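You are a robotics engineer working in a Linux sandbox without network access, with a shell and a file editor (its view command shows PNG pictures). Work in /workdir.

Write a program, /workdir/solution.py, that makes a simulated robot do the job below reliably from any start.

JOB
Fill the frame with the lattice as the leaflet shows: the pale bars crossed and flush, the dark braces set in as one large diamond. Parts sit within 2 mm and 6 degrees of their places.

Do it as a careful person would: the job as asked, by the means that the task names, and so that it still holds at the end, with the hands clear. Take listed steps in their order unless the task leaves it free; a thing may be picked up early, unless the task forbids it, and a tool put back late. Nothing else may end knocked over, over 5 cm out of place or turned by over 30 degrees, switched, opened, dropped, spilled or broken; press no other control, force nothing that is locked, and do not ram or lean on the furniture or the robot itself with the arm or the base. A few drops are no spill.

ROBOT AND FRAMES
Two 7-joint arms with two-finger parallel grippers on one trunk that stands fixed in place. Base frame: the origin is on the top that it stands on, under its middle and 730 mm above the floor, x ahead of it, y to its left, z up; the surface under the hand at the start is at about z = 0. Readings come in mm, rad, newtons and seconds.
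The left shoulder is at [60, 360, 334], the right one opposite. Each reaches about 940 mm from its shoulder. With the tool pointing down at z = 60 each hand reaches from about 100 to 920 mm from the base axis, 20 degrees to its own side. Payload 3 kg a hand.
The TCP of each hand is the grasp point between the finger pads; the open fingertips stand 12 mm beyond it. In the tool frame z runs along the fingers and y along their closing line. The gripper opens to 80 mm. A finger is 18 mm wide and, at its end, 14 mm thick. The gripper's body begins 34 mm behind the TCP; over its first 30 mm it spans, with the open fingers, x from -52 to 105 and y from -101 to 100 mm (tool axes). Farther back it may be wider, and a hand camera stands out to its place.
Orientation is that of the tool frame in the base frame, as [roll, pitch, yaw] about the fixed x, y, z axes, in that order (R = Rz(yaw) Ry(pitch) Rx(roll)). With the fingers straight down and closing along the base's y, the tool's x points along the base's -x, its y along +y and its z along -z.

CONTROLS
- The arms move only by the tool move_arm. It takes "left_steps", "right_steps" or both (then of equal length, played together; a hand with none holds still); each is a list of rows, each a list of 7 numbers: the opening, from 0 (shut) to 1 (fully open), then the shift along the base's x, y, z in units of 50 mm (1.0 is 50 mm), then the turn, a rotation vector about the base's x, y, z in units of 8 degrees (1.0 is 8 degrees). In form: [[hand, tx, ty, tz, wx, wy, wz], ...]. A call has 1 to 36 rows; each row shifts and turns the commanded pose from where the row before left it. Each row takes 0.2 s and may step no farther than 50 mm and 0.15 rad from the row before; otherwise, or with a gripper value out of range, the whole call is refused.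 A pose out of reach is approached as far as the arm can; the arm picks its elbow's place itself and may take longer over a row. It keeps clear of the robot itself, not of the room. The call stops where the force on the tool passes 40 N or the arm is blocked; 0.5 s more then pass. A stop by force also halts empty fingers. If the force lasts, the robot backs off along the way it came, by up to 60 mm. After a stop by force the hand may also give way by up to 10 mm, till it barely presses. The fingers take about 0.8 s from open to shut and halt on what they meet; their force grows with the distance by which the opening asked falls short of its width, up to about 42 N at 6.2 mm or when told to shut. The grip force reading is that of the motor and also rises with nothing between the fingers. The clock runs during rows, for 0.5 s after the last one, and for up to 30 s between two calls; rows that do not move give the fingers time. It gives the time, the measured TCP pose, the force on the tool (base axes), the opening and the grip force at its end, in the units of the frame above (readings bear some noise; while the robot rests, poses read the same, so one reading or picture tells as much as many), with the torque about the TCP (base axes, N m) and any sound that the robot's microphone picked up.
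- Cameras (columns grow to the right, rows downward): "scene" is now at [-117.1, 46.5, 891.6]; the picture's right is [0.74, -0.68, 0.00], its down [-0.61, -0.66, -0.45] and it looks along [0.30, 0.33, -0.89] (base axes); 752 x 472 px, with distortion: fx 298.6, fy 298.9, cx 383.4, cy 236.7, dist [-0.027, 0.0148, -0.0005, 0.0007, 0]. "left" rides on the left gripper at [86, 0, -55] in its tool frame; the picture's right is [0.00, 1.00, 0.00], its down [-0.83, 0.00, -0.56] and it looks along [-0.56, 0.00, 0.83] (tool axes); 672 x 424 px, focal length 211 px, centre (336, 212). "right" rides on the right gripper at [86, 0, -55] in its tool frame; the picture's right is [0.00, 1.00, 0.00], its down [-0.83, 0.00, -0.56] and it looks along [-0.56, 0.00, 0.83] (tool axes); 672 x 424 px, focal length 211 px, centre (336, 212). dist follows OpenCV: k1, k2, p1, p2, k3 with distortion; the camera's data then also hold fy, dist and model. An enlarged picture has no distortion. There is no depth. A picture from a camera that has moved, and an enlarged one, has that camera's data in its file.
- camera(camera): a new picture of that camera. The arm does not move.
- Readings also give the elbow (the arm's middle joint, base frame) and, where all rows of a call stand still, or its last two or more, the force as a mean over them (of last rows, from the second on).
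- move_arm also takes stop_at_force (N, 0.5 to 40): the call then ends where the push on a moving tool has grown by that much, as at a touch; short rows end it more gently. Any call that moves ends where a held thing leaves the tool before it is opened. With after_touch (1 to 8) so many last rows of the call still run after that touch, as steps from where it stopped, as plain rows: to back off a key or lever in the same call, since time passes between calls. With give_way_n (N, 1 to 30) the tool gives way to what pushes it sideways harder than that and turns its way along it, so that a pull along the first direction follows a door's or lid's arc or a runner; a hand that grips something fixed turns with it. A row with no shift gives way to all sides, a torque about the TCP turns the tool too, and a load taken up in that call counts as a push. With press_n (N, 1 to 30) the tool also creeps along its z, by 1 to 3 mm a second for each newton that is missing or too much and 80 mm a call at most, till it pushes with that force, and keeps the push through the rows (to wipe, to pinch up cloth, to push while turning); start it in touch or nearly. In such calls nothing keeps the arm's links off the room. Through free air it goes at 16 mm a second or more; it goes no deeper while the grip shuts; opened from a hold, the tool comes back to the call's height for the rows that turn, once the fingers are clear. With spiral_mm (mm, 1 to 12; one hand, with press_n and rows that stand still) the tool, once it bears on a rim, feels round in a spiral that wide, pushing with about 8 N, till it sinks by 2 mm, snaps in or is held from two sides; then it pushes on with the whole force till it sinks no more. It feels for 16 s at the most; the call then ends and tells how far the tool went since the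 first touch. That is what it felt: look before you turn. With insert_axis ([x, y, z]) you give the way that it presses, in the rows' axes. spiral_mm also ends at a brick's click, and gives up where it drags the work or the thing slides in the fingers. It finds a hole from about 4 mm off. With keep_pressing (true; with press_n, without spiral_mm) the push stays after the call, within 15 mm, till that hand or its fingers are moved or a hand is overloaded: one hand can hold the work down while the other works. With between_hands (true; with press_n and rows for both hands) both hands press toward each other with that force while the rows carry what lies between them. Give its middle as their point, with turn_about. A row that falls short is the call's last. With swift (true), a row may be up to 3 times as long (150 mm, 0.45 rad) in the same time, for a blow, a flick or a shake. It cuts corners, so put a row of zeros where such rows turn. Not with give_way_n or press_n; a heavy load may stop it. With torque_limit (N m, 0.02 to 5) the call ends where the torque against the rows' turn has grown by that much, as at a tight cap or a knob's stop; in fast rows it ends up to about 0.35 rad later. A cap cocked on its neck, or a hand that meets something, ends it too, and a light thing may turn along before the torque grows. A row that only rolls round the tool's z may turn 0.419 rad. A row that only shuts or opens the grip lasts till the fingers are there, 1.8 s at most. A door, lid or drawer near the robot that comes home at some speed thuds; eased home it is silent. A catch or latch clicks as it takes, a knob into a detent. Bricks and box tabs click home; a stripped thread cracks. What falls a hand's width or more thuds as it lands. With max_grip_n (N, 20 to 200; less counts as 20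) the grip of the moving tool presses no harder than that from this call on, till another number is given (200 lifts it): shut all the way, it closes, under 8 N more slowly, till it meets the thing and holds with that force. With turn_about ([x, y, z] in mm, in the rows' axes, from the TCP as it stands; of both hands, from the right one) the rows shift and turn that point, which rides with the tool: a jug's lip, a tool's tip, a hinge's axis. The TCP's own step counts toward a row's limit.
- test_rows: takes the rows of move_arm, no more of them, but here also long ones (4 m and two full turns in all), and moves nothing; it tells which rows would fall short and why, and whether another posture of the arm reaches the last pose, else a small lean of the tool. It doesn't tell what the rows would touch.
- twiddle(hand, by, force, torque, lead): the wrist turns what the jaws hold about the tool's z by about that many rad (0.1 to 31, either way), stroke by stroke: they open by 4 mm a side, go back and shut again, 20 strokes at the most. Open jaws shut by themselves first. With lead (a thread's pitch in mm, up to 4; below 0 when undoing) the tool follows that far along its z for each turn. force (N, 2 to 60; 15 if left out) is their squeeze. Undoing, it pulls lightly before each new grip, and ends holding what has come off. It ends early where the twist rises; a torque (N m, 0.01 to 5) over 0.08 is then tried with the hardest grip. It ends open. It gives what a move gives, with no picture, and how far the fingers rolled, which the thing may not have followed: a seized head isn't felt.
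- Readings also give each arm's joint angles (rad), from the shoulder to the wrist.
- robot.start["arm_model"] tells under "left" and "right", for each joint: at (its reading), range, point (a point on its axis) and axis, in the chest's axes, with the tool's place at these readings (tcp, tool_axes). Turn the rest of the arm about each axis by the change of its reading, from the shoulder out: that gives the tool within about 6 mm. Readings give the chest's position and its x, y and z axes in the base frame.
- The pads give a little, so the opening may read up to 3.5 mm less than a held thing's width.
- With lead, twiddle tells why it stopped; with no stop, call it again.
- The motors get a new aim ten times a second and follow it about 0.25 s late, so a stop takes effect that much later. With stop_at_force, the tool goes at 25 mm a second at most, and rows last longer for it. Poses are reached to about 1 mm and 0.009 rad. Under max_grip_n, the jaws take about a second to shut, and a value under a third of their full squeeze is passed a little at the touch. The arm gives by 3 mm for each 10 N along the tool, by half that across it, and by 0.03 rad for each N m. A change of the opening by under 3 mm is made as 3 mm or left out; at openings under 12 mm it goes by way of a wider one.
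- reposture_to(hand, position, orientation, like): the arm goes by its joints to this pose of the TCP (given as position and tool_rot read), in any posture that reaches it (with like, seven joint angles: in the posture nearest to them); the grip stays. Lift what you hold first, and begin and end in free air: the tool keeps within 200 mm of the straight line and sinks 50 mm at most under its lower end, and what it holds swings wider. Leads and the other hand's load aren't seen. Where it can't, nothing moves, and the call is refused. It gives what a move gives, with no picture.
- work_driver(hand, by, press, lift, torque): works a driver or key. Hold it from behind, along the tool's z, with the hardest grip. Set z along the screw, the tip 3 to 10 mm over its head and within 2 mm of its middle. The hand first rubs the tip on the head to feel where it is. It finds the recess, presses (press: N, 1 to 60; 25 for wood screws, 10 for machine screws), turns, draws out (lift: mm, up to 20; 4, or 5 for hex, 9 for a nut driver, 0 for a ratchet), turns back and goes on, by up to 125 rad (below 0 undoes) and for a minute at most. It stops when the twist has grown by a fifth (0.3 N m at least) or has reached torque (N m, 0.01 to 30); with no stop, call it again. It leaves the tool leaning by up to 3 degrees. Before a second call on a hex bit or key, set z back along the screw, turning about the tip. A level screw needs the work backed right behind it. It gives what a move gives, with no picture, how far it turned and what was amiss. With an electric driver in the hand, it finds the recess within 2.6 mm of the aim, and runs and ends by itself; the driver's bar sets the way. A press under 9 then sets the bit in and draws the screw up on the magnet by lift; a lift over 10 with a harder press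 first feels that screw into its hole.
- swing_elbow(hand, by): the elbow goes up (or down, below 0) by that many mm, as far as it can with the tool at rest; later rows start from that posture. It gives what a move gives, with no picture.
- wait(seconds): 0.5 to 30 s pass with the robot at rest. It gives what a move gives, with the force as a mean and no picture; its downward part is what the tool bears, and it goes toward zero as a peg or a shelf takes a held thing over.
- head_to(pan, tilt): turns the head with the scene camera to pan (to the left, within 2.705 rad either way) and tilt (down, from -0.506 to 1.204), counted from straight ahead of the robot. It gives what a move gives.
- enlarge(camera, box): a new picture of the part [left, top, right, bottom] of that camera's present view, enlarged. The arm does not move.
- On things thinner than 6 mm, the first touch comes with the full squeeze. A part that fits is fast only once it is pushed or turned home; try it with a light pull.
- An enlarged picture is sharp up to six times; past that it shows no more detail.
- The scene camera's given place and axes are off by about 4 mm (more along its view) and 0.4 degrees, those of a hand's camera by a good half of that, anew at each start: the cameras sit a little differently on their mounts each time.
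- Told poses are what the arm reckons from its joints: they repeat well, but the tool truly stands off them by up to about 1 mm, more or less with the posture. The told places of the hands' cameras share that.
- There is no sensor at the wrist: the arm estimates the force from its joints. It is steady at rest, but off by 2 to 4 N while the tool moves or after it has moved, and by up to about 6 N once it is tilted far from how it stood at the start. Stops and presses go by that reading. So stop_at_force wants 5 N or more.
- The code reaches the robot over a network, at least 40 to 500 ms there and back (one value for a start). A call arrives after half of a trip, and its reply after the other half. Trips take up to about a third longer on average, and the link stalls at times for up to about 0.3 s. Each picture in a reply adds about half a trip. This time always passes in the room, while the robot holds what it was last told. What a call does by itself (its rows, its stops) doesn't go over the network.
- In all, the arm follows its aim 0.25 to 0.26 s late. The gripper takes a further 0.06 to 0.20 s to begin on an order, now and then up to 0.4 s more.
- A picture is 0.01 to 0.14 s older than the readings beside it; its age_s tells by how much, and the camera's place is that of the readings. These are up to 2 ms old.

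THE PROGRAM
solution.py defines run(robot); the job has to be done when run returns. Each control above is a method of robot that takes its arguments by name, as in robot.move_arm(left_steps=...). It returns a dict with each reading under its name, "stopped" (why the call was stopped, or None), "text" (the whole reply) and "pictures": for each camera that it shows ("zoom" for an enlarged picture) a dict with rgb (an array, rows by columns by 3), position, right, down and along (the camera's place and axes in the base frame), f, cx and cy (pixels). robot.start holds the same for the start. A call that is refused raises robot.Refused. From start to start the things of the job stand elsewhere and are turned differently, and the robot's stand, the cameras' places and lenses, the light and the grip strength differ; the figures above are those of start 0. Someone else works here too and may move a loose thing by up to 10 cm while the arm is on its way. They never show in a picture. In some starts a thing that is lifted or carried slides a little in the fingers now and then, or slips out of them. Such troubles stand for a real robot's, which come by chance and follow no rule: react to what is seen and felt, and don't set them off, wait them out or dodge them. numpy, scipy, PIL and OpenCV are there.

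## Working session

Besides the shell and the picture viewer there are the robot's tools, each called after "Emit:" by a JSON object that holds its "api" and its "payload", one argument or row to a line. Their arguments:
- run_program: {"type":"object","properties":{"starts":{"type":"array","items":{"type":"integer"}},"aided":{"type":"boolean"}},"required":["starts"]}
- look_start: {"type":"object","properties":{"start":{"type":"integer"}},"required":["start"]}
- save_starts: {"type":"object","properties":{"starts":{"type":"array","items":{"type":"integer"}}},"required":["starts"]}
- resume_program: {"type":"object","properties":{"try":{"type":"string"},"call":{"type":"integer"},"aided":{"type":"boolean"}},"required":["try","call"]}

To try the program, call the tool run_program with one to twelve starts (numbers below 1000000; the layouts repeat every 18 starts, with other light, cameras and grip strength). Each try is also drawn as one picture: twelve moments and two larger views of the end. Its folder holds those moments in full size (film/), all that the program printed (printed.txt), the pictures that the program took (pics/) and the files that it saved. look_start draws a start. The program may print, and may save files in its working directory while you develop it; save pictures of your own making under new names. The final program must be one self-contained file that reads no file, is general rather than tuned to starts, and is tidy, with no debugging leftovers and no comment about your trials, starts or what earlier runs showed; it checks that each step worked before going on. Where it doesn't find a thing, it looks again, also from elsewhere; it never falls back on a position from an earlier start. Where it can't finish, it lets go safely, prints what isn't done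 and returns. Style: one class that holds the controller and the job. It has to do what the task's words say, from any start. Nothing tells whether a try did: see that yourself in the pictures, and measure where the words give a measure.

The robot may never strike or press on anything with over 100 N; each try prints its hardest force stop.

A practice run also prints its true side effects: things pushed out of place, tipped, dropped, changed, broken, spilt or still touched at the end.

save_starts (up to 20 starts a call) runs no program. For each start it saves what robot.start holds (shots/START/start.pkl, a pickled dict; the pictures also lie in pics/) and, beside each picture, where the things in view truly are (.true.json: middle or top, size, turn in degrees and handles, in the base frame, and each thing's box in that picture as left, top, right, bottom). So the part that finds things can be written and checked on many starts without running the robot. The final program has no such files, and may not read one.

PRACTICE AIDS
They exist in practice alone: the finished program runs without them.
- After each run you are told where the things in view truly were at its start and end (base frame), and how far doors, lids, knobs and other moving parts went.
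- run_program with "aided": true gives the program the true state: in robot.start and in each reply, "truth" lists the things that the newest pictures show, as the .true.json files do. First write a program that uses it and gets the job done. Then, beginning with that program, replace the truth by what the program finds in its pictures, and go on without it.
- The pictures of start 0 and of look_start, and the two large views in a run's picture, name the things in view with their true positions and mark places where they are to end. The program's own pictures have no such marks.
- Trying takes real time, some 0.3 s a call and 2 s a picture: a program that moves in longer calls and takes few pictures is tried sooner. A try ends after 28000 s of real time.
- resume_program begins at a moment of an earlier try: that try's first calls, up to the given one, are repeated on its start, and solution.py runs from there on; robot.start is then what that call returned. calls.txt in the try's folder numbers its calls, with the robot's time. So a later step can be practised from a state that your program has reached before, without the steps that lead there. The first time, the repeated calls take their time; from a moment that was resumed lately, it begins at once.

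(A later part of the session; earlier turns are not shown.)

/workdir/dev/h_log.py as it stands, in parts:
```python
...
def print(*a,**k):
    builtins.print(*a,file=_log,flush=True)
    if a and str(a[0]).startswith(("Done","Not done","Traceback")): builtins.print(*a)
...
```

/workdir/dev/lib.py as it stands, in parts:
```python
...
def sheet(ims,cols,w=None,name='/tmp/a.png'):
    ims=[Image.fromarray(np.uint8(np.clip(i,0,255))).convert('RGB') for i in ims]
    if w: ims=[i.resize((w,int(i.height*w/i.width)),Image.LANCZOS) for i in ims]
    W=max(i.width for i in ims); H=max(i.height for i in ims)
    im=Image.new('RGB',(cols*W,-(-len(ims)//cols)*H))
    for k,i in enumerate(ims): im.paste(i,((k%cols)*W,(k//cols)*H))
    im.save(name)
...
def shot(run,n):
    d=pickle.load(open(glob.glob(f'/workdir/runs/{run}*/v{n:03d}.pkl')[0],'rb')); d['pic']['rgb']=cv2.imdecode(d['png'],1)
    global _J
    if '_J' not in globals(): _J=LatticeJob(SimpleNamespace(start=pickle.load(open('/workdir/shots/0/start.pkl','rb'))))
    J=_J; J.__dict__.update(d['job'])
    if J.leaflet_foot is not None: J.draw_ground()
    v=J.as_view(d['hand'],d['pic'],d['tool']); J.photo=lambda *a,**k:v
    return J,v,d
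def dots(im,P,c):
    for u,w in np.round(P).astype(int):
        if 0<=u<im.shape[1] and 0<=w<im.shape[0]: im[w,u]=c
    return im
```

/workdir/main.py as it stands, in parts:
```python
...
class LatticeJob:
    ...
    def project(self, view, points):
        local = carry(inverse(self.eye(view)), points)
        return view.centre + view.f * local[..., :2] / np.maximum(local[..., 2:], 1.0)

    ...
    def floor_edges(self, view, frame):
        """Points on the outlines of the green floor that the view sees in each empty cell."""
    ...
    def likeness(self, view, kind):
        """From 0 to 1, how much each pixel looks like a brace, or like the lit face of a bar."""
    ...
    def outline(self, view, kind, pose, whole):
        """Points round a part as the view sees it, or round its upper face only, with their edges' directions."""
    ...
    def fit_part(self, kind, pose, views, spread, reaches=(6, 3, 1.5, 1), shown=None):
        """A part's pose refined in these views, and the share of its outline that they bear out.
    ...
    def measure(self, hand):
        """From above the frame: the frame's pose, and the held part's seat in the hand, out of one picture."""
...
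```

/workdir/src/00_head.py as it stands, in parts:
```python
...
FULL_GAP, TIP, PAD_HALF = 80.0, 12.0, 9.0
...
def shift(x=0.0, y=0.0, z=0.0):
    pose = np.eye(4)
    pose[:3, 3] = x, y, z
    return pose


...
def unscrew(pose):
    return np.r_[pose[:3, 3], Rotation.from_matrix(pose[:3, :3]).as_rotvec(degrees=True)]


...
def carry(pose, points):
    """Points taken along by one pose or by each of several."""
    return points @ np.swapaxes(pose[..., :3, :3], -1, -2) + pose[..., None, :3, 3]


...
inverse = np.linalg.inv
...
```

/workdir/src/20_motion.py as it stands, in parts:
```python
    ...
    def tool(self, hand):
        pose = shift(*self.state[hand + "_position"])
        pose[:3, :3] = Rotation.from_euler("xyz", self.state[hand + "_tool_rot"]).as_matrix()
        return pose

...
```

Emit:
{"api": "run_program", "payload": {
  "starts": [12,4,6,0,3,2],
  "aided": true
}}

```text
start 12: the program ran to its end; ended at 1060 s after 664 calls; force stops 2, the hardest at 43 N; side effects: none; picture: runs/019_start12/film.png
truly, at the start (base frame, mm): notched bar middle [191.0, 107.0, 17.0], turned 134.0 degrees; notched bar middle [292.0, 170.0, 19.0], turned -90.0 degrees; notched bar middle [502.0, 227.0, 19.0], turned 78.0 degrees; notched bar middle [376.0, 170.0, 19.0], turned -90.0 degrees; notched bar middle [418.0, 170.0, 19.0], turned -90.0 degrees; notched bar middle [460.0, 170.0, 19.0], turned -90.0 degrees; pointed brace middle [266.0, -437.0, 19.0], turned -163.0 degrees; pointed brace middle [331.0, -249.0, 19.0], turned 0.0 degrees; pointed brace middle [499.0, -170.0, 19.0], turned 146.0 degrees; pointed brace middle [478.0, -301.0, 19.0], turned -30.0 degrees; pointed brace middle [246.0, -374.0, 19.0], turned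 -147.0 degrees; pointed brace middle [292.0, -496.0, 17.0], turned 89.0 degrees; pointed brace middle [491.0, -422.0, 19.0], turned 123.0 degrees; pointed brace middle [442.0, -488.0, 19.0], turned 140.0 degrees; lattice panel leaflet middle [651.0, -81.0, 133.0], turned -89.0 degrees; split spindle middle [316.0, -685.0, 82.0], turned 10.0 degrees
truly, at the end (base frame, mm): notched bar middle [390.0, -100.0, 22.0], turned 90.0 degrees; notched bar middle [344.0, -100.0, 22.0], turned -90.0 degrees; notched bar middle [297.0, -100.0, 22.0], turned 90.0 degrees; notched bar middle [344.0, -146.0, 22.0], turned 0.0 degrees; notched bar middle [344.0, -100.0, 22.0], turned 0.0 degrees; notched bar middle [344.0, -54.0, 22.0], turned 0.0 degrees; pointed brace middle [321.0, -170.0, 22.0], turned 136.0 degrees; pointed brace middle [367.0, -170.0, 22.0], turned 45.0 degrees; pointed brace middle [274.0, -77.0, 22.0], turned -135.0 degrees; pointed brace middle [413.0, -77.0, 22.0], turned 135.0 degrees; pointed brace middle [275.0, -123.0, 22.0], turned -45.0 degrees; pointed brace middle [413.0, -123.0, 22.0], turned 45.0 degrees; pointed brace middle [315.0, -34.0, 26.0], turned 33.0 degrees; pointed brace middle [367.0, -31.0, 22.0], turned -45.0 degrees; turned knob middle [275.0, -762.0, 193.0], turned -90.0 degrees; top rail middle [275.0, -880.0, 166.0], turned -90.0 degrees
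Done.

start 4: the program ran to its end; ended at 1223 s after 780 calls; force stops 0; side effects: none; picture: runs/019_start4/film.png
truly, at the start (base frame, mm): notched bar middle [188.0, 99.0, 17.0], turned 138.0 degrees; notched bar middle [292.0, 170.0, 19.0], turned -90.0 degrees; notched bar middle [334.0, 170.0, 19.0], turned -90.0 degrees; notched bar middle [376.0, 170.0, 19.0], turned -90.0 degrees; notched bar middle [418.0, 170.0, 19.0], turned -90.0 degrees; notched bar middle [460.0, 170.0, 19.0], turned -90.0 degrees; pointed brace middle [191.0, -49.0, 8.0], turned -86.0 degrees; pointed brace middle [493.0, -301.0, 19.0], turned -67.0 degrees; pointed brace middle [334.0, -265.0, 19.0], turned 112.0 degrees; pointed brace middle [425.0, -248.0, 19.0], turned -88.0 degrees; pointed brace middle [464.0, -481.0, 19.0], turned 24.0 degrees; pointed brace middle [201.0, -361.0, 19.0], turned 137.0 degrees; pointed brace middle [499.0, -433.0, 19.0], turned -166.0 degrees; pointed brace middle [299.0, -348.0, 19.0], turned 117.0 degrees; lattice panel leaflet middle [644.0, -103.0, 133.0], turned -92.0 degrees; lattice frame middle [343.0, -100.0, 20.0], turned -90.0 degrees
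truly, at the end (base frame, mm): notched bar middle [390.0, -100.0, 22.0], turned 90.0 degrees; notched bar middle [344.0, -100.0, 22.0], turned -90.0 degrees; notched bar middle [298.0, -101.0, 22.0], turned -90.0 degrees; notched bar middle [344.0, -147.0, 22.0], turned 0.0 degrees; notched bar middle [344.0, -101.0, 22.0], turned 0.0 degrees; notched bar middle [344.0, -54.0, 22.0], turned 0.0 degrees; pointed brace middle [413.0, -124.0, 22.0], turned -135.0 degrees; pointed brace middle [321.0, -170.0, 22.0], turned -45.0 degrees; pointed brace middle [275.0, -78.0, 22.0], turned -134.0 degrees; pointed brace middle [413.0, -77.0, 22.0], turned -44.0 degrees; pointed brace middle [321.0, -31.0, 22.0], turned 45.0 degrees; pointed brace middle [187.0, -370.0, 9.0], turned 130.0 degrees; pointed brace middle [367.0, -31.0, 22.0], turned -45.0 degrees; pointed brace middle [367.0, -170.0, 22.0], turned -134.0 degrees; turned knob middle [275.0, -762.0, 193.0], turned -90.0 degrees; top rail middle [275.0, -880.0, 166.0], turned -90.0 degrees
Not done: 0 bars and 2 braces are not in.

start 6: the program ran to its end; ended at 595 s after 391 calls; force stops 1, the hardest at 40 N; side effects: none; picture: runs/019_start6/film.png
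truly, at the start (base frame, mm): notched bar middle [212.0, 192.0, 19.0], turned 114.0 degrees; notched bar middle [292.0, 170.0, 19.0], turned -90.0 degrees; notched bar middle [506.0, 212.0, 19.0], turned -100.0 degrees; notched bar middle [376.0, 170.0, 19.0], turned -90.0 degrees; notched bar middle [418.0, 170.0, 19.0], turned -90.0 degrees; notched bar middle [460.0, 170.0, 19.0], turned -90.0 degrees; pointed brace middle [275.0, -233.0, 19.0], turned 169.0 degrees; pointed brace middle [403.0, -254.0, 19.0], turned -172.0 degrees; pointed brace middle [497.0, -190.0, 19.0], turned -26.0 degrees; pointed brace middle [470.0, -314.0, 19.0], turned 59.0 degrees; pointed brace middle [190.0, -220.0, 8.0], turned 103.0 degrees; pointed brace middle [203.0, -313.0, 19.0], turned 59.0 degrees; pointed brace middle [261.0, -285.0, 19.0], turned -176.0 degrees; pointed brace middle [363.0, -501.0, 16.0], turned 81.0 degrees; lattice panel leaflet middle [644.0, -171.0, 133.0], turned -91.0 degrees; lattice frame middle [343.0, -100.0, 20.0], turned -90.0 degrees
truly, at the end (base frame, mm): notched bar middle [390.0, -99.0, 22.0], turned 90.0 degrees; notched bar middle [344.0, -99.0, 22.0], turned -90.0 degrees; notched bar middle [297.0, -99.0, 22.0], turned -90.0 degrees; notched bar middle [344.0, -146.0, 22.0], turned 0.0 degrees; notched bar middle [344.0, -99.0, 22.0], turned 0.0 degrees; notched bar middle [344.0, -53.0, 22.0], turned 0.0 degrees; pointed brace middle [274.0, -123.0, 22.0], turned 135.0 degrees; pointed brace middle [274.0, -76.0, 22.0], turned -135.0 degrees; pointed brace middle [367.0, -30.0, 22.0], turned 135.0 degrees; pointed brace middle [320.0, -30.0, 22.0], turned 45.0 degrees; pointed brace middle [367.0, -169.0, 22.0], turned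 45.0 degrees; pointed brace middle [413.0, -122.0, 22.0], turned 46.0 degrees; pointed brace middle [320.0, -169.0, 22.0], turned -46.0 degrees; pointed brace middle [413.0, -76.0, 22.0], turned -45.0 degrees; turned knob middle [275.0, -762.0, 193.0], turned -90.0 degrees; top rail middle [275.0, -880.0, 166.0], turned -90.0 degrees
Done.

start 0: the program ran to its end; ended at 103 s after 52 calls; force stops 0; side effects: none; picture: runs/019_start0/film.png
truly, at the start (base frame, mm): notched bar middle [202.0, 612.0, 19.0], turned 46.0 degrees; notched bar middle [292.0, 670.0, 19.0], turned -90.0 degrees; notched bar middle [334.0, 670.0, 19.0], turned -90.0 degrees; notched bar middle [376.0, 670.0, 19.0], turned -90.0 degrees; notched bar middle [418.0, 670.0, 19.0], turned -90.0 degrees; notched bar middle [460.0, 670.0, 19.0], turned -90.0 degrees; pointed brace middle [224.0, 170.0, 19.0], turned 175.0 degrees; pointed brace middle [402.0, 239.0, 19.0], turned 13.0 degrees; pointed brace middle [501.0, 425.0, 19.0], turned 13.0 degrees; pointed brace middle [492.0, 340.0, 19.0], turned 9.0 degrees; pointed brace middle [219.0, 247.0, 19.0], turned 0.0 degrees; pointed brace middle [527.0, 139.0, 8.0], turned -57.0 degrees; pointed brace middle [336.0, 23.0, 19.0], turned 171.0 degrees; pointed brace middle [482.0, 167.0, 19.0], turned -180.0 degrees; lattice frame middle [343.0, 400.0, 20.0], turned -90.0 degrees; lattice panel parts board middle [355.0, 400.0, 8.0], turned -90.0 degrees
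truly, at the end (base frame, mm): notched bar middle [202.0, 612.0, 19.0], turned 46.0 degrees; notched bar middle [292.0, 670.0, 19.0], turned -90.0 degrees; notched bar middle [334.0, 670.0, 19.0], turned -90.0 degrees; notched bar middle [376.0, 670.0, 19.0], turned -90.0 degrees; notched bar middle [418.0, 670.0, 19.0], turned -90.0 degrees; notched bar middle [460.0, 670.0, 19.0], turned -90.0 degrees; pointed brace middle [224.0, 170.0, 19.0], turned 175.0 degrees; pointed brace middle [402.0, 239.0, 19.0], turned 13.0 degrees; pointed brace middle [501.0, 425.0, 19.0], turned 13.0 degrees; pointed brace middle [492.0, 340.0, 19.0], turned 9.0 degrees; pointed brace middle [219.0, 247.0, 19.0], turned 0.0 degrees; pointed brace middle [527.0, 139.0, 8.0], turned -57.0 degrees; pointed brace middle [336.0, 23.0, 19.0], turned 171.0 degrees; pointed brace middle [482.0, 167.0, 19.0], turned -180.0 degrees; turned knob middle [275.0, -498.0, 193.0], turned -90.0 degrees; scrap tray middle [310.0, -605.0, 15.0], turned -90.0 degrees
Traceback (most recent call last):
  File "solution.py", line 1451, in run
    try: Dev(robot).run()
         ~~~~~~~~~~~~~~^^
  File "solution.py", line 1393, in run
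    self.work()
    ~~~~~~~~~^^
  File "solution.py", line 1381, in work
    self.look_round()
    ~~~~~~~~~~~~~~~^^
  File "solution.py", line 1371, in look_round
    self.survey()
    ~~~~~~~~~~~^^
  File "solution.py", line 1437, in survey
    super().survey(); self.note('survey',[sum(p.kind==k for p in self.parts) for k in LENGTH],unscrew(self.frame))
    ~~~~~~~~~~~~~~^^
  File "solution.py", line 843, in survey
    self.find_leaflets(views + [self.overview])
    ~~~~~~~~~~~~~~~~~~^^^^^^^^^^^^^^^^^^^^^^^^^
  File "solution.py", line 700, in find_leaflets
    red, blue, _ = self.colours(view, 1.0)
                   ~~~~~~~~~~~~^^^^^^^^^^^
  File "solution.py", line 494, in colours
    red, green, blue = cv2.split(np.log(cv2.GaussianBlur(view.rgb, (0, 0), blur)) - self.tint[view.hand])
                                                                                    ~~~~~~~~~^^^^^^^^^^^
KeyError: 'right'

start 3: the program ran to its end; ended at 1135 s after 695 calls; force stops 1, the hardest at 40 N; side effects: none; picture: runs/019_start3/film.png
truly, at the start (base frame, mm): notched bar middle [218.0, 301.0, 19.0], turned 92.0 degrees; notched bar middle [292.0, 270.0, 19.0], turned -90.0 degrees; notched bar middle [211.0, 147.0, 19.0], turned -3.0 degrees; notched bar middle [376.0, 270.0, 19.0], turned -90.0 degrees; notched bar middle [418.0, 270.0, 19.0], turned -90.0 degrees; notched bar middle [460.0, 270.0, 19.0], turned -90.0 degrees; pointed brace middle [468.0, -234.0, 19.0], turned 110.0 degrees; pointed brace middle [402.0, -147.0, 19.0], turned 177.0 degrees; pointed brace middle [499.0, 40.0, 19.0], turned -109.0 degrees; pointed brace middle [503.0, -100.0, 19.0], turned -47.0 degrees; pointed brace middle [262.0, -359.0, 19.0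], turned -127.0 degrees; pointed brace middle [325.0, -355.0, 19.0], turned 105.0 degrees; pointed brace middle [230.0, -269.0, 19.0], turned 179.0 degrees; pointed brace middle [186.0, -321.0, 9.0], turned 50.0 degrees; lattice panel leaflet middle [640.0, 0.0, 133.0], turned -90.0 degrees; lattice frame middle [343.0, 0.0, 20.0], turned -90.0 degrees
truly, at the end (base frame, mm): notched bar middle [389.0, 0.0, 22.0], turned 90.0 degrees; notched bar middle [342.0, 0.0, 22.0], turned -90.0 degrees; notched bar middle [296.0, 0.0, 22.0], turned 90.0 degrees; notched bar middle [343.0, -47.0, 22.0], turned 0.0 degrees; notched bar middle [343.0, 0.0, 22.0], turned 0.0 degrees; notched bar middle [343.0, 46.0, 22.0], turned 0.0 degrees; pointed brace middle [273.0, 23.0, 22.0], turned 45.0 degrees; pointed brace middle [319.0, 69.0, 22.0], turned -135.0 degrees; pointed brace middle [319.0, -70.0, 22.0], turned 135.0 degrees; pointed brace middle [365.0, -69.0, 22.0], turned -136.0 degrees; pointed brace middle [273.0, -24.0, 22.0], turned 135.0 degrees; pointed brace middle [412.0, 23.0, 22.0], turned -45.0 degrees; pointed brace middle [365.0, 69.0, 22.0], turned -45.0 degrees; pointed brace middle [186.0, -321.0, 9.0], turned 50.0 degrees; turned knob middle [275.0, -662.0, 193.0], turned -90.0 degrees; top rail middle [275.0, -780.0, 166.0], turned -90.0 degrees
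Not done: 0 bars and 1 braces are not in.

start 2: the program ran to its end; ended at 1284 s after 739 calls; force stops 1, the hardest at 40 N; side effects: none; picture: runs/019_start2/film.png
truly, at the start (base frame, mm): notched bar middle [301.0, 127.0, 19.0], turned -179.0 degrees; notched bar middle [178.0, 344.0, 3.0], turned -83.0 degrees; notched bar middle [250.0, 179.0, 19.0], turned -174.0 degrees; notched bar middle [376.0, 270.0, 19.0], turned -90.0 degrees; notched bar middle [418.0, 270.0, 19.0], turned -90.0 degrees; notched bar middle [460.0, 270.0, 19.0], turned -90.0 degrees; pointed brace middle [405.0, -252.0, 19.0], turned 161.0 degrees; pointed brace middle [346.0, -151.0, 19.0], turned 178.0 degrees; pointed brace middle [429.0, -145.0, 19.0], turned -151.0 degrees; pointed brace middle [491.0, -116.0, 19.0], turned -64.0 degrees; pointed brace middle [228.0, -368.0, 19.0], turned -167.0 degrees; pointed brace middle [394.0, -373.0, 19.0], turned -23.0 degrees; pointed brace middle [227.0, -216.0, 19.0], turned 119.0 degrees; pointed brace middle [487.0, -385.0, 19.0], turned 14.0 degrees; lattice panel leaflet middle [633.0, -19.0, 133.0], turned -92.0 degrees; split spindle middle [316.0, -585.0, 82.0], turned 10.0 degrees
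truly, at the end (base frame, mm): notched bar middle [297.0, 0.0, 22.0], turned 90.0 degrees; notched bar middle [344.0, 0.0, 22.0], turned 90.0 degrees; notched bar middle [389.0, 0.0, 22.0], turned -90.0 degrees; notched bar middle [343.0, -46.0, 22.0], turned 0.0 degrees; notched bar middle [343.0, 0.0, 22.0], turned 0.0 degrees; notched bar middle [344.0, 46.0, 22.0], turned 180.0 degrees; pointed brace middle [413.0, 23.0, 22.0], turned -45.0 degrees; pointed brace middle [367.0, 69.0, 22.0], turned -45.0 degrees; pointed brace middle [274.0, 23.0, 22.0], turned -135.0 degrees; pointed brace middle [320.0, -69.0, 22.0], turned 135.0 degrees; pointed brace middle [413.0, -23.0, 22.0], turned -135.0 degrees; pointed brace middle [366.0, -69.0, 22.0], turned 45.0 degrees; pointed brace middle [274.0, -23.0, 22.0], turned 135.0 degrees; pointed brace middle [321.0, 70.0, 22.0], turned 45.0 degrees; turned knob middle [275.0, -662.0, 193.0], turned -90.0 degrees; top rail middle [275.0, -780.0, 166.0], turned -90.0 degrees
Done.
```

```bash
cd /workdir; cat > dev/lg.sh <<'E'
#!/bin/bash
# compact log: dev/lg.sh run start
grep -v -e "truth-held" -e " check " -e "changed" runs/$1_start$2/log.txt | sed -e 's/-0\.0\b/0/g; s/ 0\.0\b/ 0/g; s/stopped in row//; s/the force on the tool//' | cut -c1-130
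E
chmod +x dev/lg.sh; dev/lg.sh 019 12
```

```text
 100 #16 survey (6 8) [343.4 -100.0 0 0 0 -0.2]
 100 #16 plan (right bar [190.7 106.3 18.6 -6.4 2.7 133.4] 10 1.26)
 124 #17 look bar [-1.7 -0.1 0 0 0 0] 0.86
 135 #17 level 0.30 (0.30 -0.60 0.40)
 137 #18 measure [-0.4 0 0 0 0 0.1] [1.1 -0.3 0.1 0 0 0] 0.96
 142 #18 insert 0.14 [0.5 -0.7 -0.1 -0.3 0.1 -0.1] (-0.40 -0.70 0.70)
 149 #18 press -0.21 22.60
 152 #18 press -0.29 20.40
 156 #18 plan (left bar [502.1 227.1 19.0 0 0 78.1] 125 1.34)
 168 #19 look bar [1.2 0.9 0 0 0 -0.3] 0.88
 181 #19 level -0.10 (0.10 0.90 2.80)
 182 #20 measure [0.0 0.6 0.5 0 0 0.1] [-0.1 0.1 0.1 0 0 -0.1] 0.96
 188 #20 insert -0.36 [0.1 -0.2 0.4 -0.3 -0.2 -0.2] (0.10 0.30 2.80)
 194 #20 press -0.88 13.70
 198 #20 press -0.80 15.50
 200 #20 plan (right bar [292.0 170.0 19.0 0 0 89.9] 10 1.65)
 214 #21 look bar [-0.6 -0.1 0 0 0 0] 0.88
 226 #21 level -0.30 (0.70 -0.90 1.80)
 227 #22 measure [0.5 -0.5 0.3 0 0.1 0.1] [0 -0.5 0.1 0 0 0.1] 0.94
 232 #22 insert 0.53 [0.2 0 -0.5 -0.2 -0.1 0] (0.30 -1.30 1.70)
 239 #22 press -0.58 22.10
 244 #22 press -0.69 18.70
 247 #22 plan (left bar [460.1 169.7 19.0 -127.2 -127.3 0] 125 1.29)
 259 #23 look bar [1.5 -0.5 0 0 0 0.1] 0.99
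 273 #23 level -0.10 (1.10 1.20 1.50)
 274 #24 measure [-0.5 -0.3 0.5 0 -0.2 0] [-0.1 0 0.1 0 0 0] 0.71
 279 #24 insert 2.67 [0.8 -0.4 -2.7 -0.1 -0.6 -0.2] (-1.90 2.60 9.90)
 284 #24 level -1.12 (-0.40 0.70 -0.40)
 285 #25 measure [-0.9 -0.2 0.3 0 -0.2 0] [0.6 -0.1 0.1 0 0 -0.1] 0.75
 290 #25 insert 0.08 [0.2 0 -0.1 -0.2 0.2 0.1] (-0.10 2.00 2.50)
 297 #25 press -0.90 13.30
 301 #25 press -0.64 16.90
 303 #25 plan (left bar [418.0 170.0 19.0 -127.2 -127.3 0] 125 1.44)
 308 #26 look bar [1.5 -0.4 0 0 0 0.2] 0.93
 321 #26 level -0.20 (0.30 0.60 1.50)
 323 #27 measure [-0.4 -0.3 0.2 0.1 -0.3 0] [-0.1 -0.1 0.1 0 0 -0.1] 0.73
 328 #27 insert 0.22 [0.4 0.2 -0.2 -0.1 0.3 0.1] (0.70 0.60 2.60)
 335 #27 press -0.82 11.40
 338 #27 press -0.28 16.80
 341 #27 plan (left bar [376.0 169.9 19.0 -127.2 -127.3 0] 125 1.77)
 345 #28 look bar [1.6 -0.5 0 0 0 0.2] 0.97
 358 #28 level -0.20 (-0.60 0.60 2.00)
 359 #29 measure [-0.2 -0.3 0.4 0.1 -0.2 0] [-0.2 0 0.1 0 0 0] 0.74
 365 #29 insert 0.28 [0.4 0.2 -0.3 -0.1 -0.1 0.2] (-0.70 0.00 3.10)
 371 #29 press -0.86 12.50
 375 #29 press -0.45 14.40
 377 #29 plan (right brace [477.7 -301.4 21.8 7.9 -1.9 150.0] 56 0.94)
 391 #30 look brace [1.2 -1.0 0 0 0 -0.4] 0.98
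 401 #31 measure [0.2 -0.8 0.7 0 0 0] [0.2 0.7 0 0 0 0.2] 0.82
 405 #31 insert 2.93 [0.8 -0.5 -2.9 -0.1 -0.3 -0.3] (0.60 0.10 0.60)
 407 #32 measure [0.2 -0.7 0.7 0 0 -0.1] [-0.2 -0.7 0 0 0 -0.2] 0.77
 411 #32 insert 2.98 [-0.1 0.4 -3.0 0.1 -0.3 0.2] (-0.60 -0.20 0.60)
 414 #33 measure [0.3 -0.7 0.4 0 0 0] [0.4 0 0 0 0 0] 0.78
 417 #33 insert 2.69 [0.6 -0.4 -2.7 -0.2 -0.4 -0.2] (-3.10 -3.70 9.50)
Looking again: a brace was set down on something.
 470 #40 survey (0 8) [343.4 -100.0 0 0 0 -0.2]
 470 #40 plan (right brace [491.3 -421.0 19.0 0 0 123.1] 0 0.98)
 487 #41 look brace [0.0 0.3 0 0 0 -0.6] 0.94
 498 #42 measure [0.1 -0.5 1.0 0 -0.1 -0.1] [1.9 0.1 -0.1 0 0 0] 0.90
 501 #42 insert 2.47 [-1.1 -0.2 -2.5 0 -0.1 0.2] (1.10 -2.50 9.00)
 504 #43 measure [0.2 -0.7 0.8 0 -0.1 0] [2.0 -0.3 -0.1 0 0 0.1] 0.96
 507 #43 insert 1.68 [-0.5 0.4 -1.7 0 0.1 -0.3] (0.00 -2.10 7.70)
 514 #43 press 8.11 4.60
 517 #43 press 12.53 6.50
 521 #43    stop right None [2.1 2.7 9.2] (0.70 -0.50 24.40)
 521 #43 press 3.18 24.40
 522 #43    stop right None [-2.2 -2.5 -10.0] (0.50 -1.70 -0.70)
 525 #43 press 7.91 2.80
Looking again: a brace is not flush.
 560 #50 survey (0 8) [343.4 -100.0 0 0 0 -0.2]
 578 #50 press 8.20 5.70
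 581 #50    stop right  4 (right hand):  passed  [1.4 2.3 17.4] (1.60 -0.30 1.50)
 581 #50 press 11.40 1.50
 586 #50 press -0.30 23.30
 590 #50 press -2.10 14.40
 592 #50 plan (right brace [443.4 -486.9 19.0 0 0 140.0] 56 1.00)
 597 #51 look brace [0.1 1.2 0 0 0 -0.4] 0.94
 610 #52 measure [-0.1 0.2 0.5 0.1 0.2 0.1] [0.0 0.5 0 0 0 0.2] 0.92
 613 #52 insert -0.49 [-0.5 -1.0 0.5 0 -0.1 0.1] (0.00 -0.20 2.10)
 620 #52 press -1.08 15.70
 623 #52 plan (right brace [291.9 49.7 19.0 0 0 0.2] 56 1.04)
 626 #53 look brace [0.1 -0.3 0 0 0 -0.3] 0.95
 636 #54 measure [-0.1 1.3 0.3 0.1 -0.1 0] [-1.3 0.5 -0.1 0 0 0.1] 0.93
 639 #54 insert 0.13 [-0.6 -0.1 -0.1 0.1 0.1 0] (-0.90 -0.40 2.20)
 645 #54 press -0.90 14.60
 648 #54 plan (right brace [499.2 -170.5 19.0 0 0 147.2] 280 1.17)
 654 #55 look brace [0.2 -0.7 0 0 0 -1.2] 0.93
 665 #56 measure [0.4 0.3 -0.2 0 0.1 -0.1] [-0.2 0 0 0 0 0] 0.89
 668 #56 insert 0.00 [-0.4 0.1 -0.1 0.3 0 -0.1] (-0.40 -0.70 2.40)
 675 #56 press -0.79 22.50
 678 #56 plan (right brace [330.9 -249.0 19.0 0 0 0.4] 448 1.45)
 681 #57 look brace [0.6 0.3 0 0 0 -0.6] 0.98
 691 #58 measure [0.6 1.0 0.1 0.1 0 0] [-0.6 -0.7 0 0 0 0.2] 0.91
 694 #58 insert 0.36 [0.2 0.1 -0.3 0 0 -0.3] (-1.10 -0.40 1.70)
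 700 #58 press -0.80 18.90
 702 #58 plan (right brace [292.4 -494.9 17.2 16.0 -18.3 87.0] 224 1.84)
 706 #59 look brace [-1.5 -0.1 0 0 0 -0.5] 0.86
 718 #60 measure [0.3 1.1 0.6 0 -0.1 0] [1.8 0.2 0 0 0 -0.1] 0.90
 721 #60 insert 2.46 [-0.3 -0.1 -2.6 -0.1 0.2 0] (-0.20 0.90 7.10)
 723 #61 measure [-0.2 0.7 0.5 0.2 -0.1 -0.1] [0.7 -0.3 0 0.1 0 0] 0.94
 726 #61 insert 2.19 [-0.4 0.7 -2.3 -0.1 0.3 -0.1] (-1.60 -0.10 7.90)
 729 #62 measure [-0.1 0.6 0.5 0.2 -0.1 -0.1] [0.6 -0.1 -0.1 0 0 0] 0.96
 732 #62 insert 2.40 [-0.2 0.2 -2.5 0.2 0.2 0.1] (-0.50 0.10 7.20)
 742 #62 set_down right [468.0 -225.4 19.0]
 742 #62 plan (right brace [468.0 -225.4 19.0 0 0 0] 0 0.97)
 744 #63 look brace [-2.9 1.5 0 0 0 0.1] 0.96
 754 #64 measure [-0.1 0.9 0.6 0.2 -0.1 -0.1] [0.9 -0.3 -0.1 0 0 0.1] 0.89
 757 #64 insert 0.19 [-0.3 -0.1 -0.2 0.1 0.1 -0.1] (1.60 -0.40 1.00)
 763 #64 press -0.86 15.40
 766 #64 plan (left brace [246.7 -372.7 19.0 0 0 32.6] 56 2.77)
 779 #64 REFUSED left [246.7 -372.7 77.0 -172.8 -50.6 0]
 779 #64 plan (right brace [267.2 -435.0 19.0 0 0 18.3] 672 2.97)
 790 #65 look brace [-1.5 -1.0 0 0 0 -1.1] 0.96
 801 #66 measure [0.2 0.6 0.2 0.1 0 0] [1.9 0.9 0 0 0 -0.2] 0.96
 804 #66 insert 1.98 [-0.1 0.2 -2.2 0.1 0.3 -0.1] (1.10 -2.10 7.80)
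 811 #66    stop right  5 (right hand):  passed  [3.1 -0.5 12.1] (2.00 -1.70 6.50)
 811 #66 press 6.08 6.50
 814 #66 press 2.76 3.00
 818 #66 press -5.30 4.60
 822 #66 press -3.82 11.60
Looking again: a brace is not flush.
 858 #73 survey (0 2) [343.4 -100.0 0 0 0 -0.2]
 858 #73 plan (left brace [246.9 -372.6 19.0 0 0 31.8] 224 3.07)
 869 #73 REFUSED left [248.7 -371.5 78.4 46.7 -163.8 4.1]
 869 #73 plan (left brace [246.9 -372.6 19.0 0 0 31.8] 392 3.30)
 875 #73 REFUSED left [250.1 -370.6 79.2 166.4 47.5 -26.4]
 875 #73 plan (left brace [246.9 -372.6 19.0 0 0 31.8] 504 3.52)
 878 #73 REFUSED left [243.8 -374.5 79.2 -166.4 -47.5 -26.4]
 878 #73 plan (right brace [246.9 -372.6 19.0 0 0 31.8] 112 3.94)
 890 #73 REFUSED right [245.2 -373.7 78.4 -46.7 163.8 4.1]
 890 #73 plan (left brace [246.9 -372.6 19.0 0 0 31.8] 112 4.35)
 901 #73 REFUSED left [245.2 -373.7 78.4 -46.7 163.8 4.1]
 901 #73 plan (right brace [246.9 -372.6 19.0 0 0 31.8] 896 23.08)
 912 #74 look brace [-1.7 -0.9 0 0 0 0.3] 0.98
 927 #74 set_down right [392.5 -375.2 19.0]
 927 #74 plan (right brace [392.5 -375.2 19.0 0 0 0] 224 1.60)
 930 #75 look brace [1.3 0 0 0 0 -0.4] 0.91
 942 #76 measure [0.8 -0.9 0.8 0.1 0 0.1] [-1.5 -0.9 0 0 0 0.3] 0.86
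 945 #76 insert 0.92 [0.5 -0.1 -0.8 0 0.1 0.2] (1.50 -1.60 0.40)
 952 #76 press -1.48 19.00
 954 #76 plan (left brace [316.7 -165.8 25.0 68.6 94.9 108.8] 626 47.72)
 969 #77 look brace [-0.8 0 0 0 1.0 0] 0.85
 994 #77 hand_over left right
1012 #77 set_down right [418.9 49.7 19.0]
1012 #77 plan (left brace [418.9 49.7 19.0 0 180.0 0] 56 1.50)
1025 #78 look brace [2.6 0.5 0 0 0 0.3] 0.94
1035 #79 measure [-0.4 0.4 0.5 0.1 0 0.2] [0.0 0.1 0 0 0 0] 0.92
1038 #79 insert -0.20 [-0.3 0.2 0.2 0 0 -0.2] (-2.30 0.10 3.20)
1044 #79 press -0.86 13.90
Done.
```

```bash
cd /workdir; grep -A1 " measure" runs/019_start12/log.txt | grep truth | sed -n '8,30p'; cat > dev/v_meas.py <<'E'
exec(open('/workdir/dev/lib.py').read())
ims=[]
for n in map(int,sys.argv[2:]):
    J,v,d=shot(sys.argv[1],n); h=J.held[v.hand]; f=J.measure(v.hand); seat=h.seat
    K=2; im=np.uint8(cv2.resize(v.rgb,None,fx=K,fy=K,interpolation=cv2.INTER_CUBIC).clip(0,255))
    P=v.tool@seat
    dots(im,(J.project(v,carry(P,J.outline(v,h.kind,P,True)[0]))+.5)*K,(255,0,0))
    for q in (J.project(v,carry(f,J.floor_edges(v,f)[0]))+.5)*K: cv2.circle(im,tuple(np.int32(q)),1,(0,0,255))
    ims.append(im[250:848,350:1000])
sheet(ims,3)
E
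python3 dev/v_meas.py 019_start12 31 42 43 60 62 66
```

```text
 401 #31    truth-held ([1.2 1.6 -3.3] 45.00 6)
 407 #32    truth-held ([1.7 1.6 -1.8] 45.00 14)
 414 #33    truth-held ([1.8 1.7 -2.0] 45.00 15)
 498 #42    truth-held ([-1.5 -1.6 0.3] 45.00 1)
 504 #43    truth-held ([-3.7 -3.3 0.6] 45.00 7)
 610 #52    truth-held ([0.5 -0.7 -0.2] -45.00 1)
 636 #54    truth-held ([0.1 -0.1 -0.5] 135.00 1)
 665 #56    truth-held ([-0.2 0.1 -0.9] -135.00 1)
 691 #58    truth-held ([-0.2 -0.2 -0.4] 45.00 1)
 718 #60    truth-held ([-1.2 -1.6 0.1] 45.00 3)
 723 #61    truth-held ([-1.9 -1.5 1.2] 45.00 8)
 729 #62    truth-held ([-2.7 -1.9 0.5] 45.00 9)
 754 #64    truth-held ([-1.6 -1.1 -0.6] 45.00 1)
 801 #66    truth-held ([-2.0 1.1 0.2] 135.00 1)
 942 #76    truth-held ([-0.2 0.2 -0.6] -45.00 2)
1035 #79    truth-held ([0.6 -0.1 0.1] 135.00 179)
```

View /tmp/a.png

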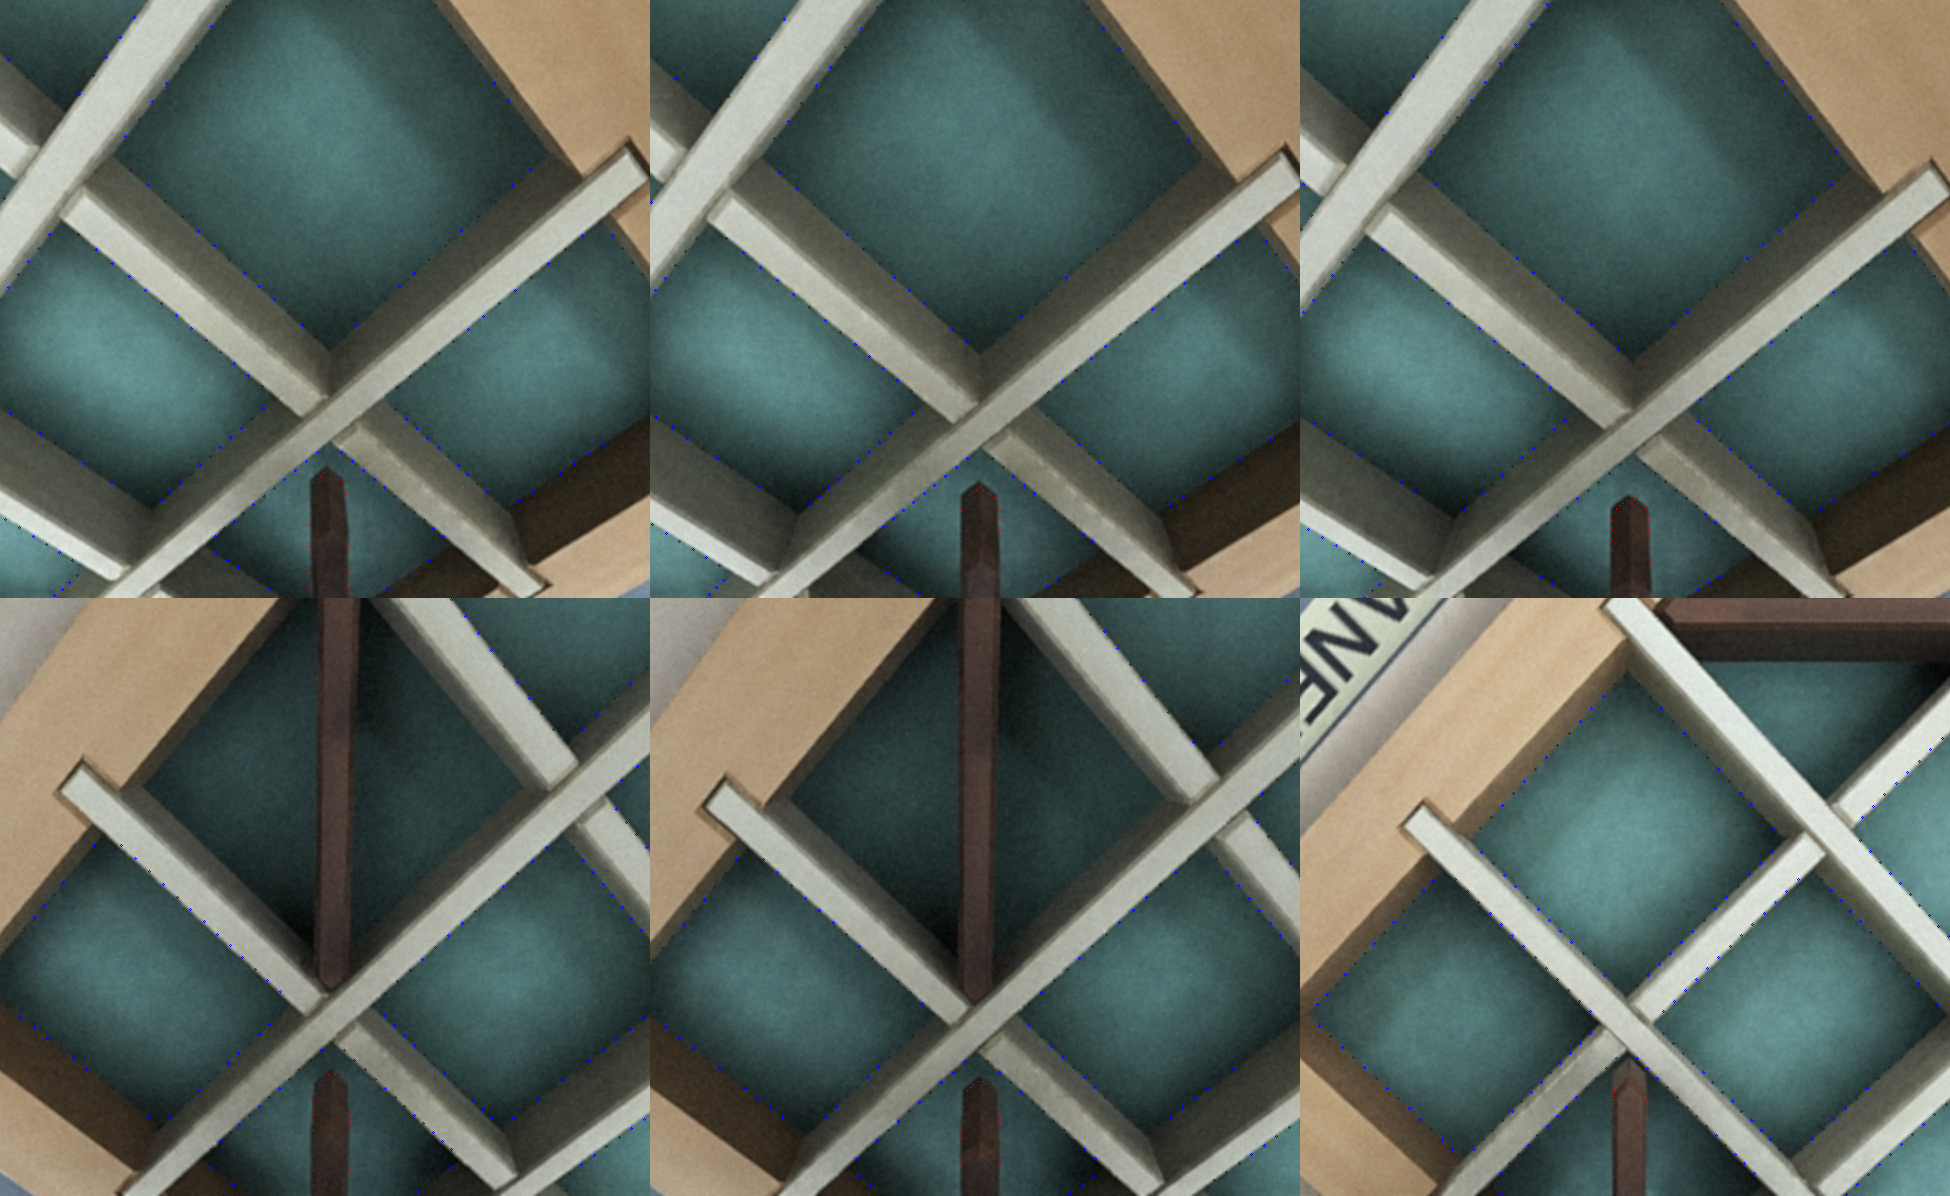

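```bash
cd /workdir; cat > /tmp/t3.py <<'E'
exec(open('/workdir/dev/lib.py').read())
ims=[]
for n in map(int,sys.argv[2:]):
    J,v,d=shot(sys.argv[1],n); h=J.held[v.hand]; s0=h.seat.copy()
    for slid in (0,-5,5,-10,10):
        seat=s0@shift(slid); p,sh=J.fit_part(h.kind, v.tool @ seat, [v], (3, 0.5, 0.3, 0.3, 0.1, 0.4), (3.5, 1.5, 0.8, 0.5),shown=lambda points: carry(seat, points)[:, 0] > PAD_HALF + 3)
        print(n,slid,unscrew(inverse(v.tool@s0)@p),round(sh,2))
    f=J.measure(v.hand); seat=h.seat
    K=5; im=np.uint8(cv2.resize(v.rgb*1.5,None,fx=K,fy=K,interpolation=cv2.INTER_CUBIC).clip(0,255))
    lk=np.uint8(cv2.resize(J.likeness(v,'brace'),None,fx=K,fy=K)*255)
    for S,c in ((s0,(255,255,0)),(seat,(255,0,0))):
        P=v.tool@S
        for q in (J.project(v,carry(P,J.outline(v,h.kind,P,True)[0]))+.5)*K: cv2.circle(im,tuple(np.int32(q)),1,c)
    ims.append(np.c_['1',im[335*K:,310*K:365*K],np.dstack([lk]*3)[335*K:,310*K:365*K]])
sheet(ims,3)
E
python3 /tmp/t3.py 019_start12 42 60 66
```

```text
42 0 [ 1.35 -0.   -0.01  0.01 -0.    0.  ] 0.88
42 -5 [ 1.3  -0.01  0.03  0.01  0.    0.  ] 0.88
42 5 [ 1.4   0.   -0.05  0.01 -0.    0.  ] 0.89
42 -10 [-10.    -0.07  -0.01   0.    -0.     0.01] 0.29
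42 10 [ 1.93  0.07 -0.09  0.01 -0.   -0.02] 0.9
60 0 [ 1.84  0.16 -0.    0.01 -0.   -0.07] 0.9
60 -5 [ 1.81  0.15  0.02  0.    0.   -0.06] 0.9
60 5 [ 1.87  0.16 -0.03  0.01 -0.   -0.07] 0.9
60 -10 [-10.    -0.06  -0.01   0.    -0.     0.02] 0.33
60 10 [ 2.39  0.13 -0.07 -0.03 -0.   -0.02] 0.88
66 0 [-0.59  1.06 -0.01  0.07  0.   -0.28] 0.92
66 -5 [-0.61  1.06 -0.    0.06  0.   -0.27] 0.92
66 5 [ 1.91  0.89 -0.01 -0.01  0.   -0.24] 0.96
66 -10 [-9.96  0.66 -0.   -0.03  0.   -0.1 ] 0.33
66 10 [10.  0.  0. -0. -0. -0.] 0.0
```

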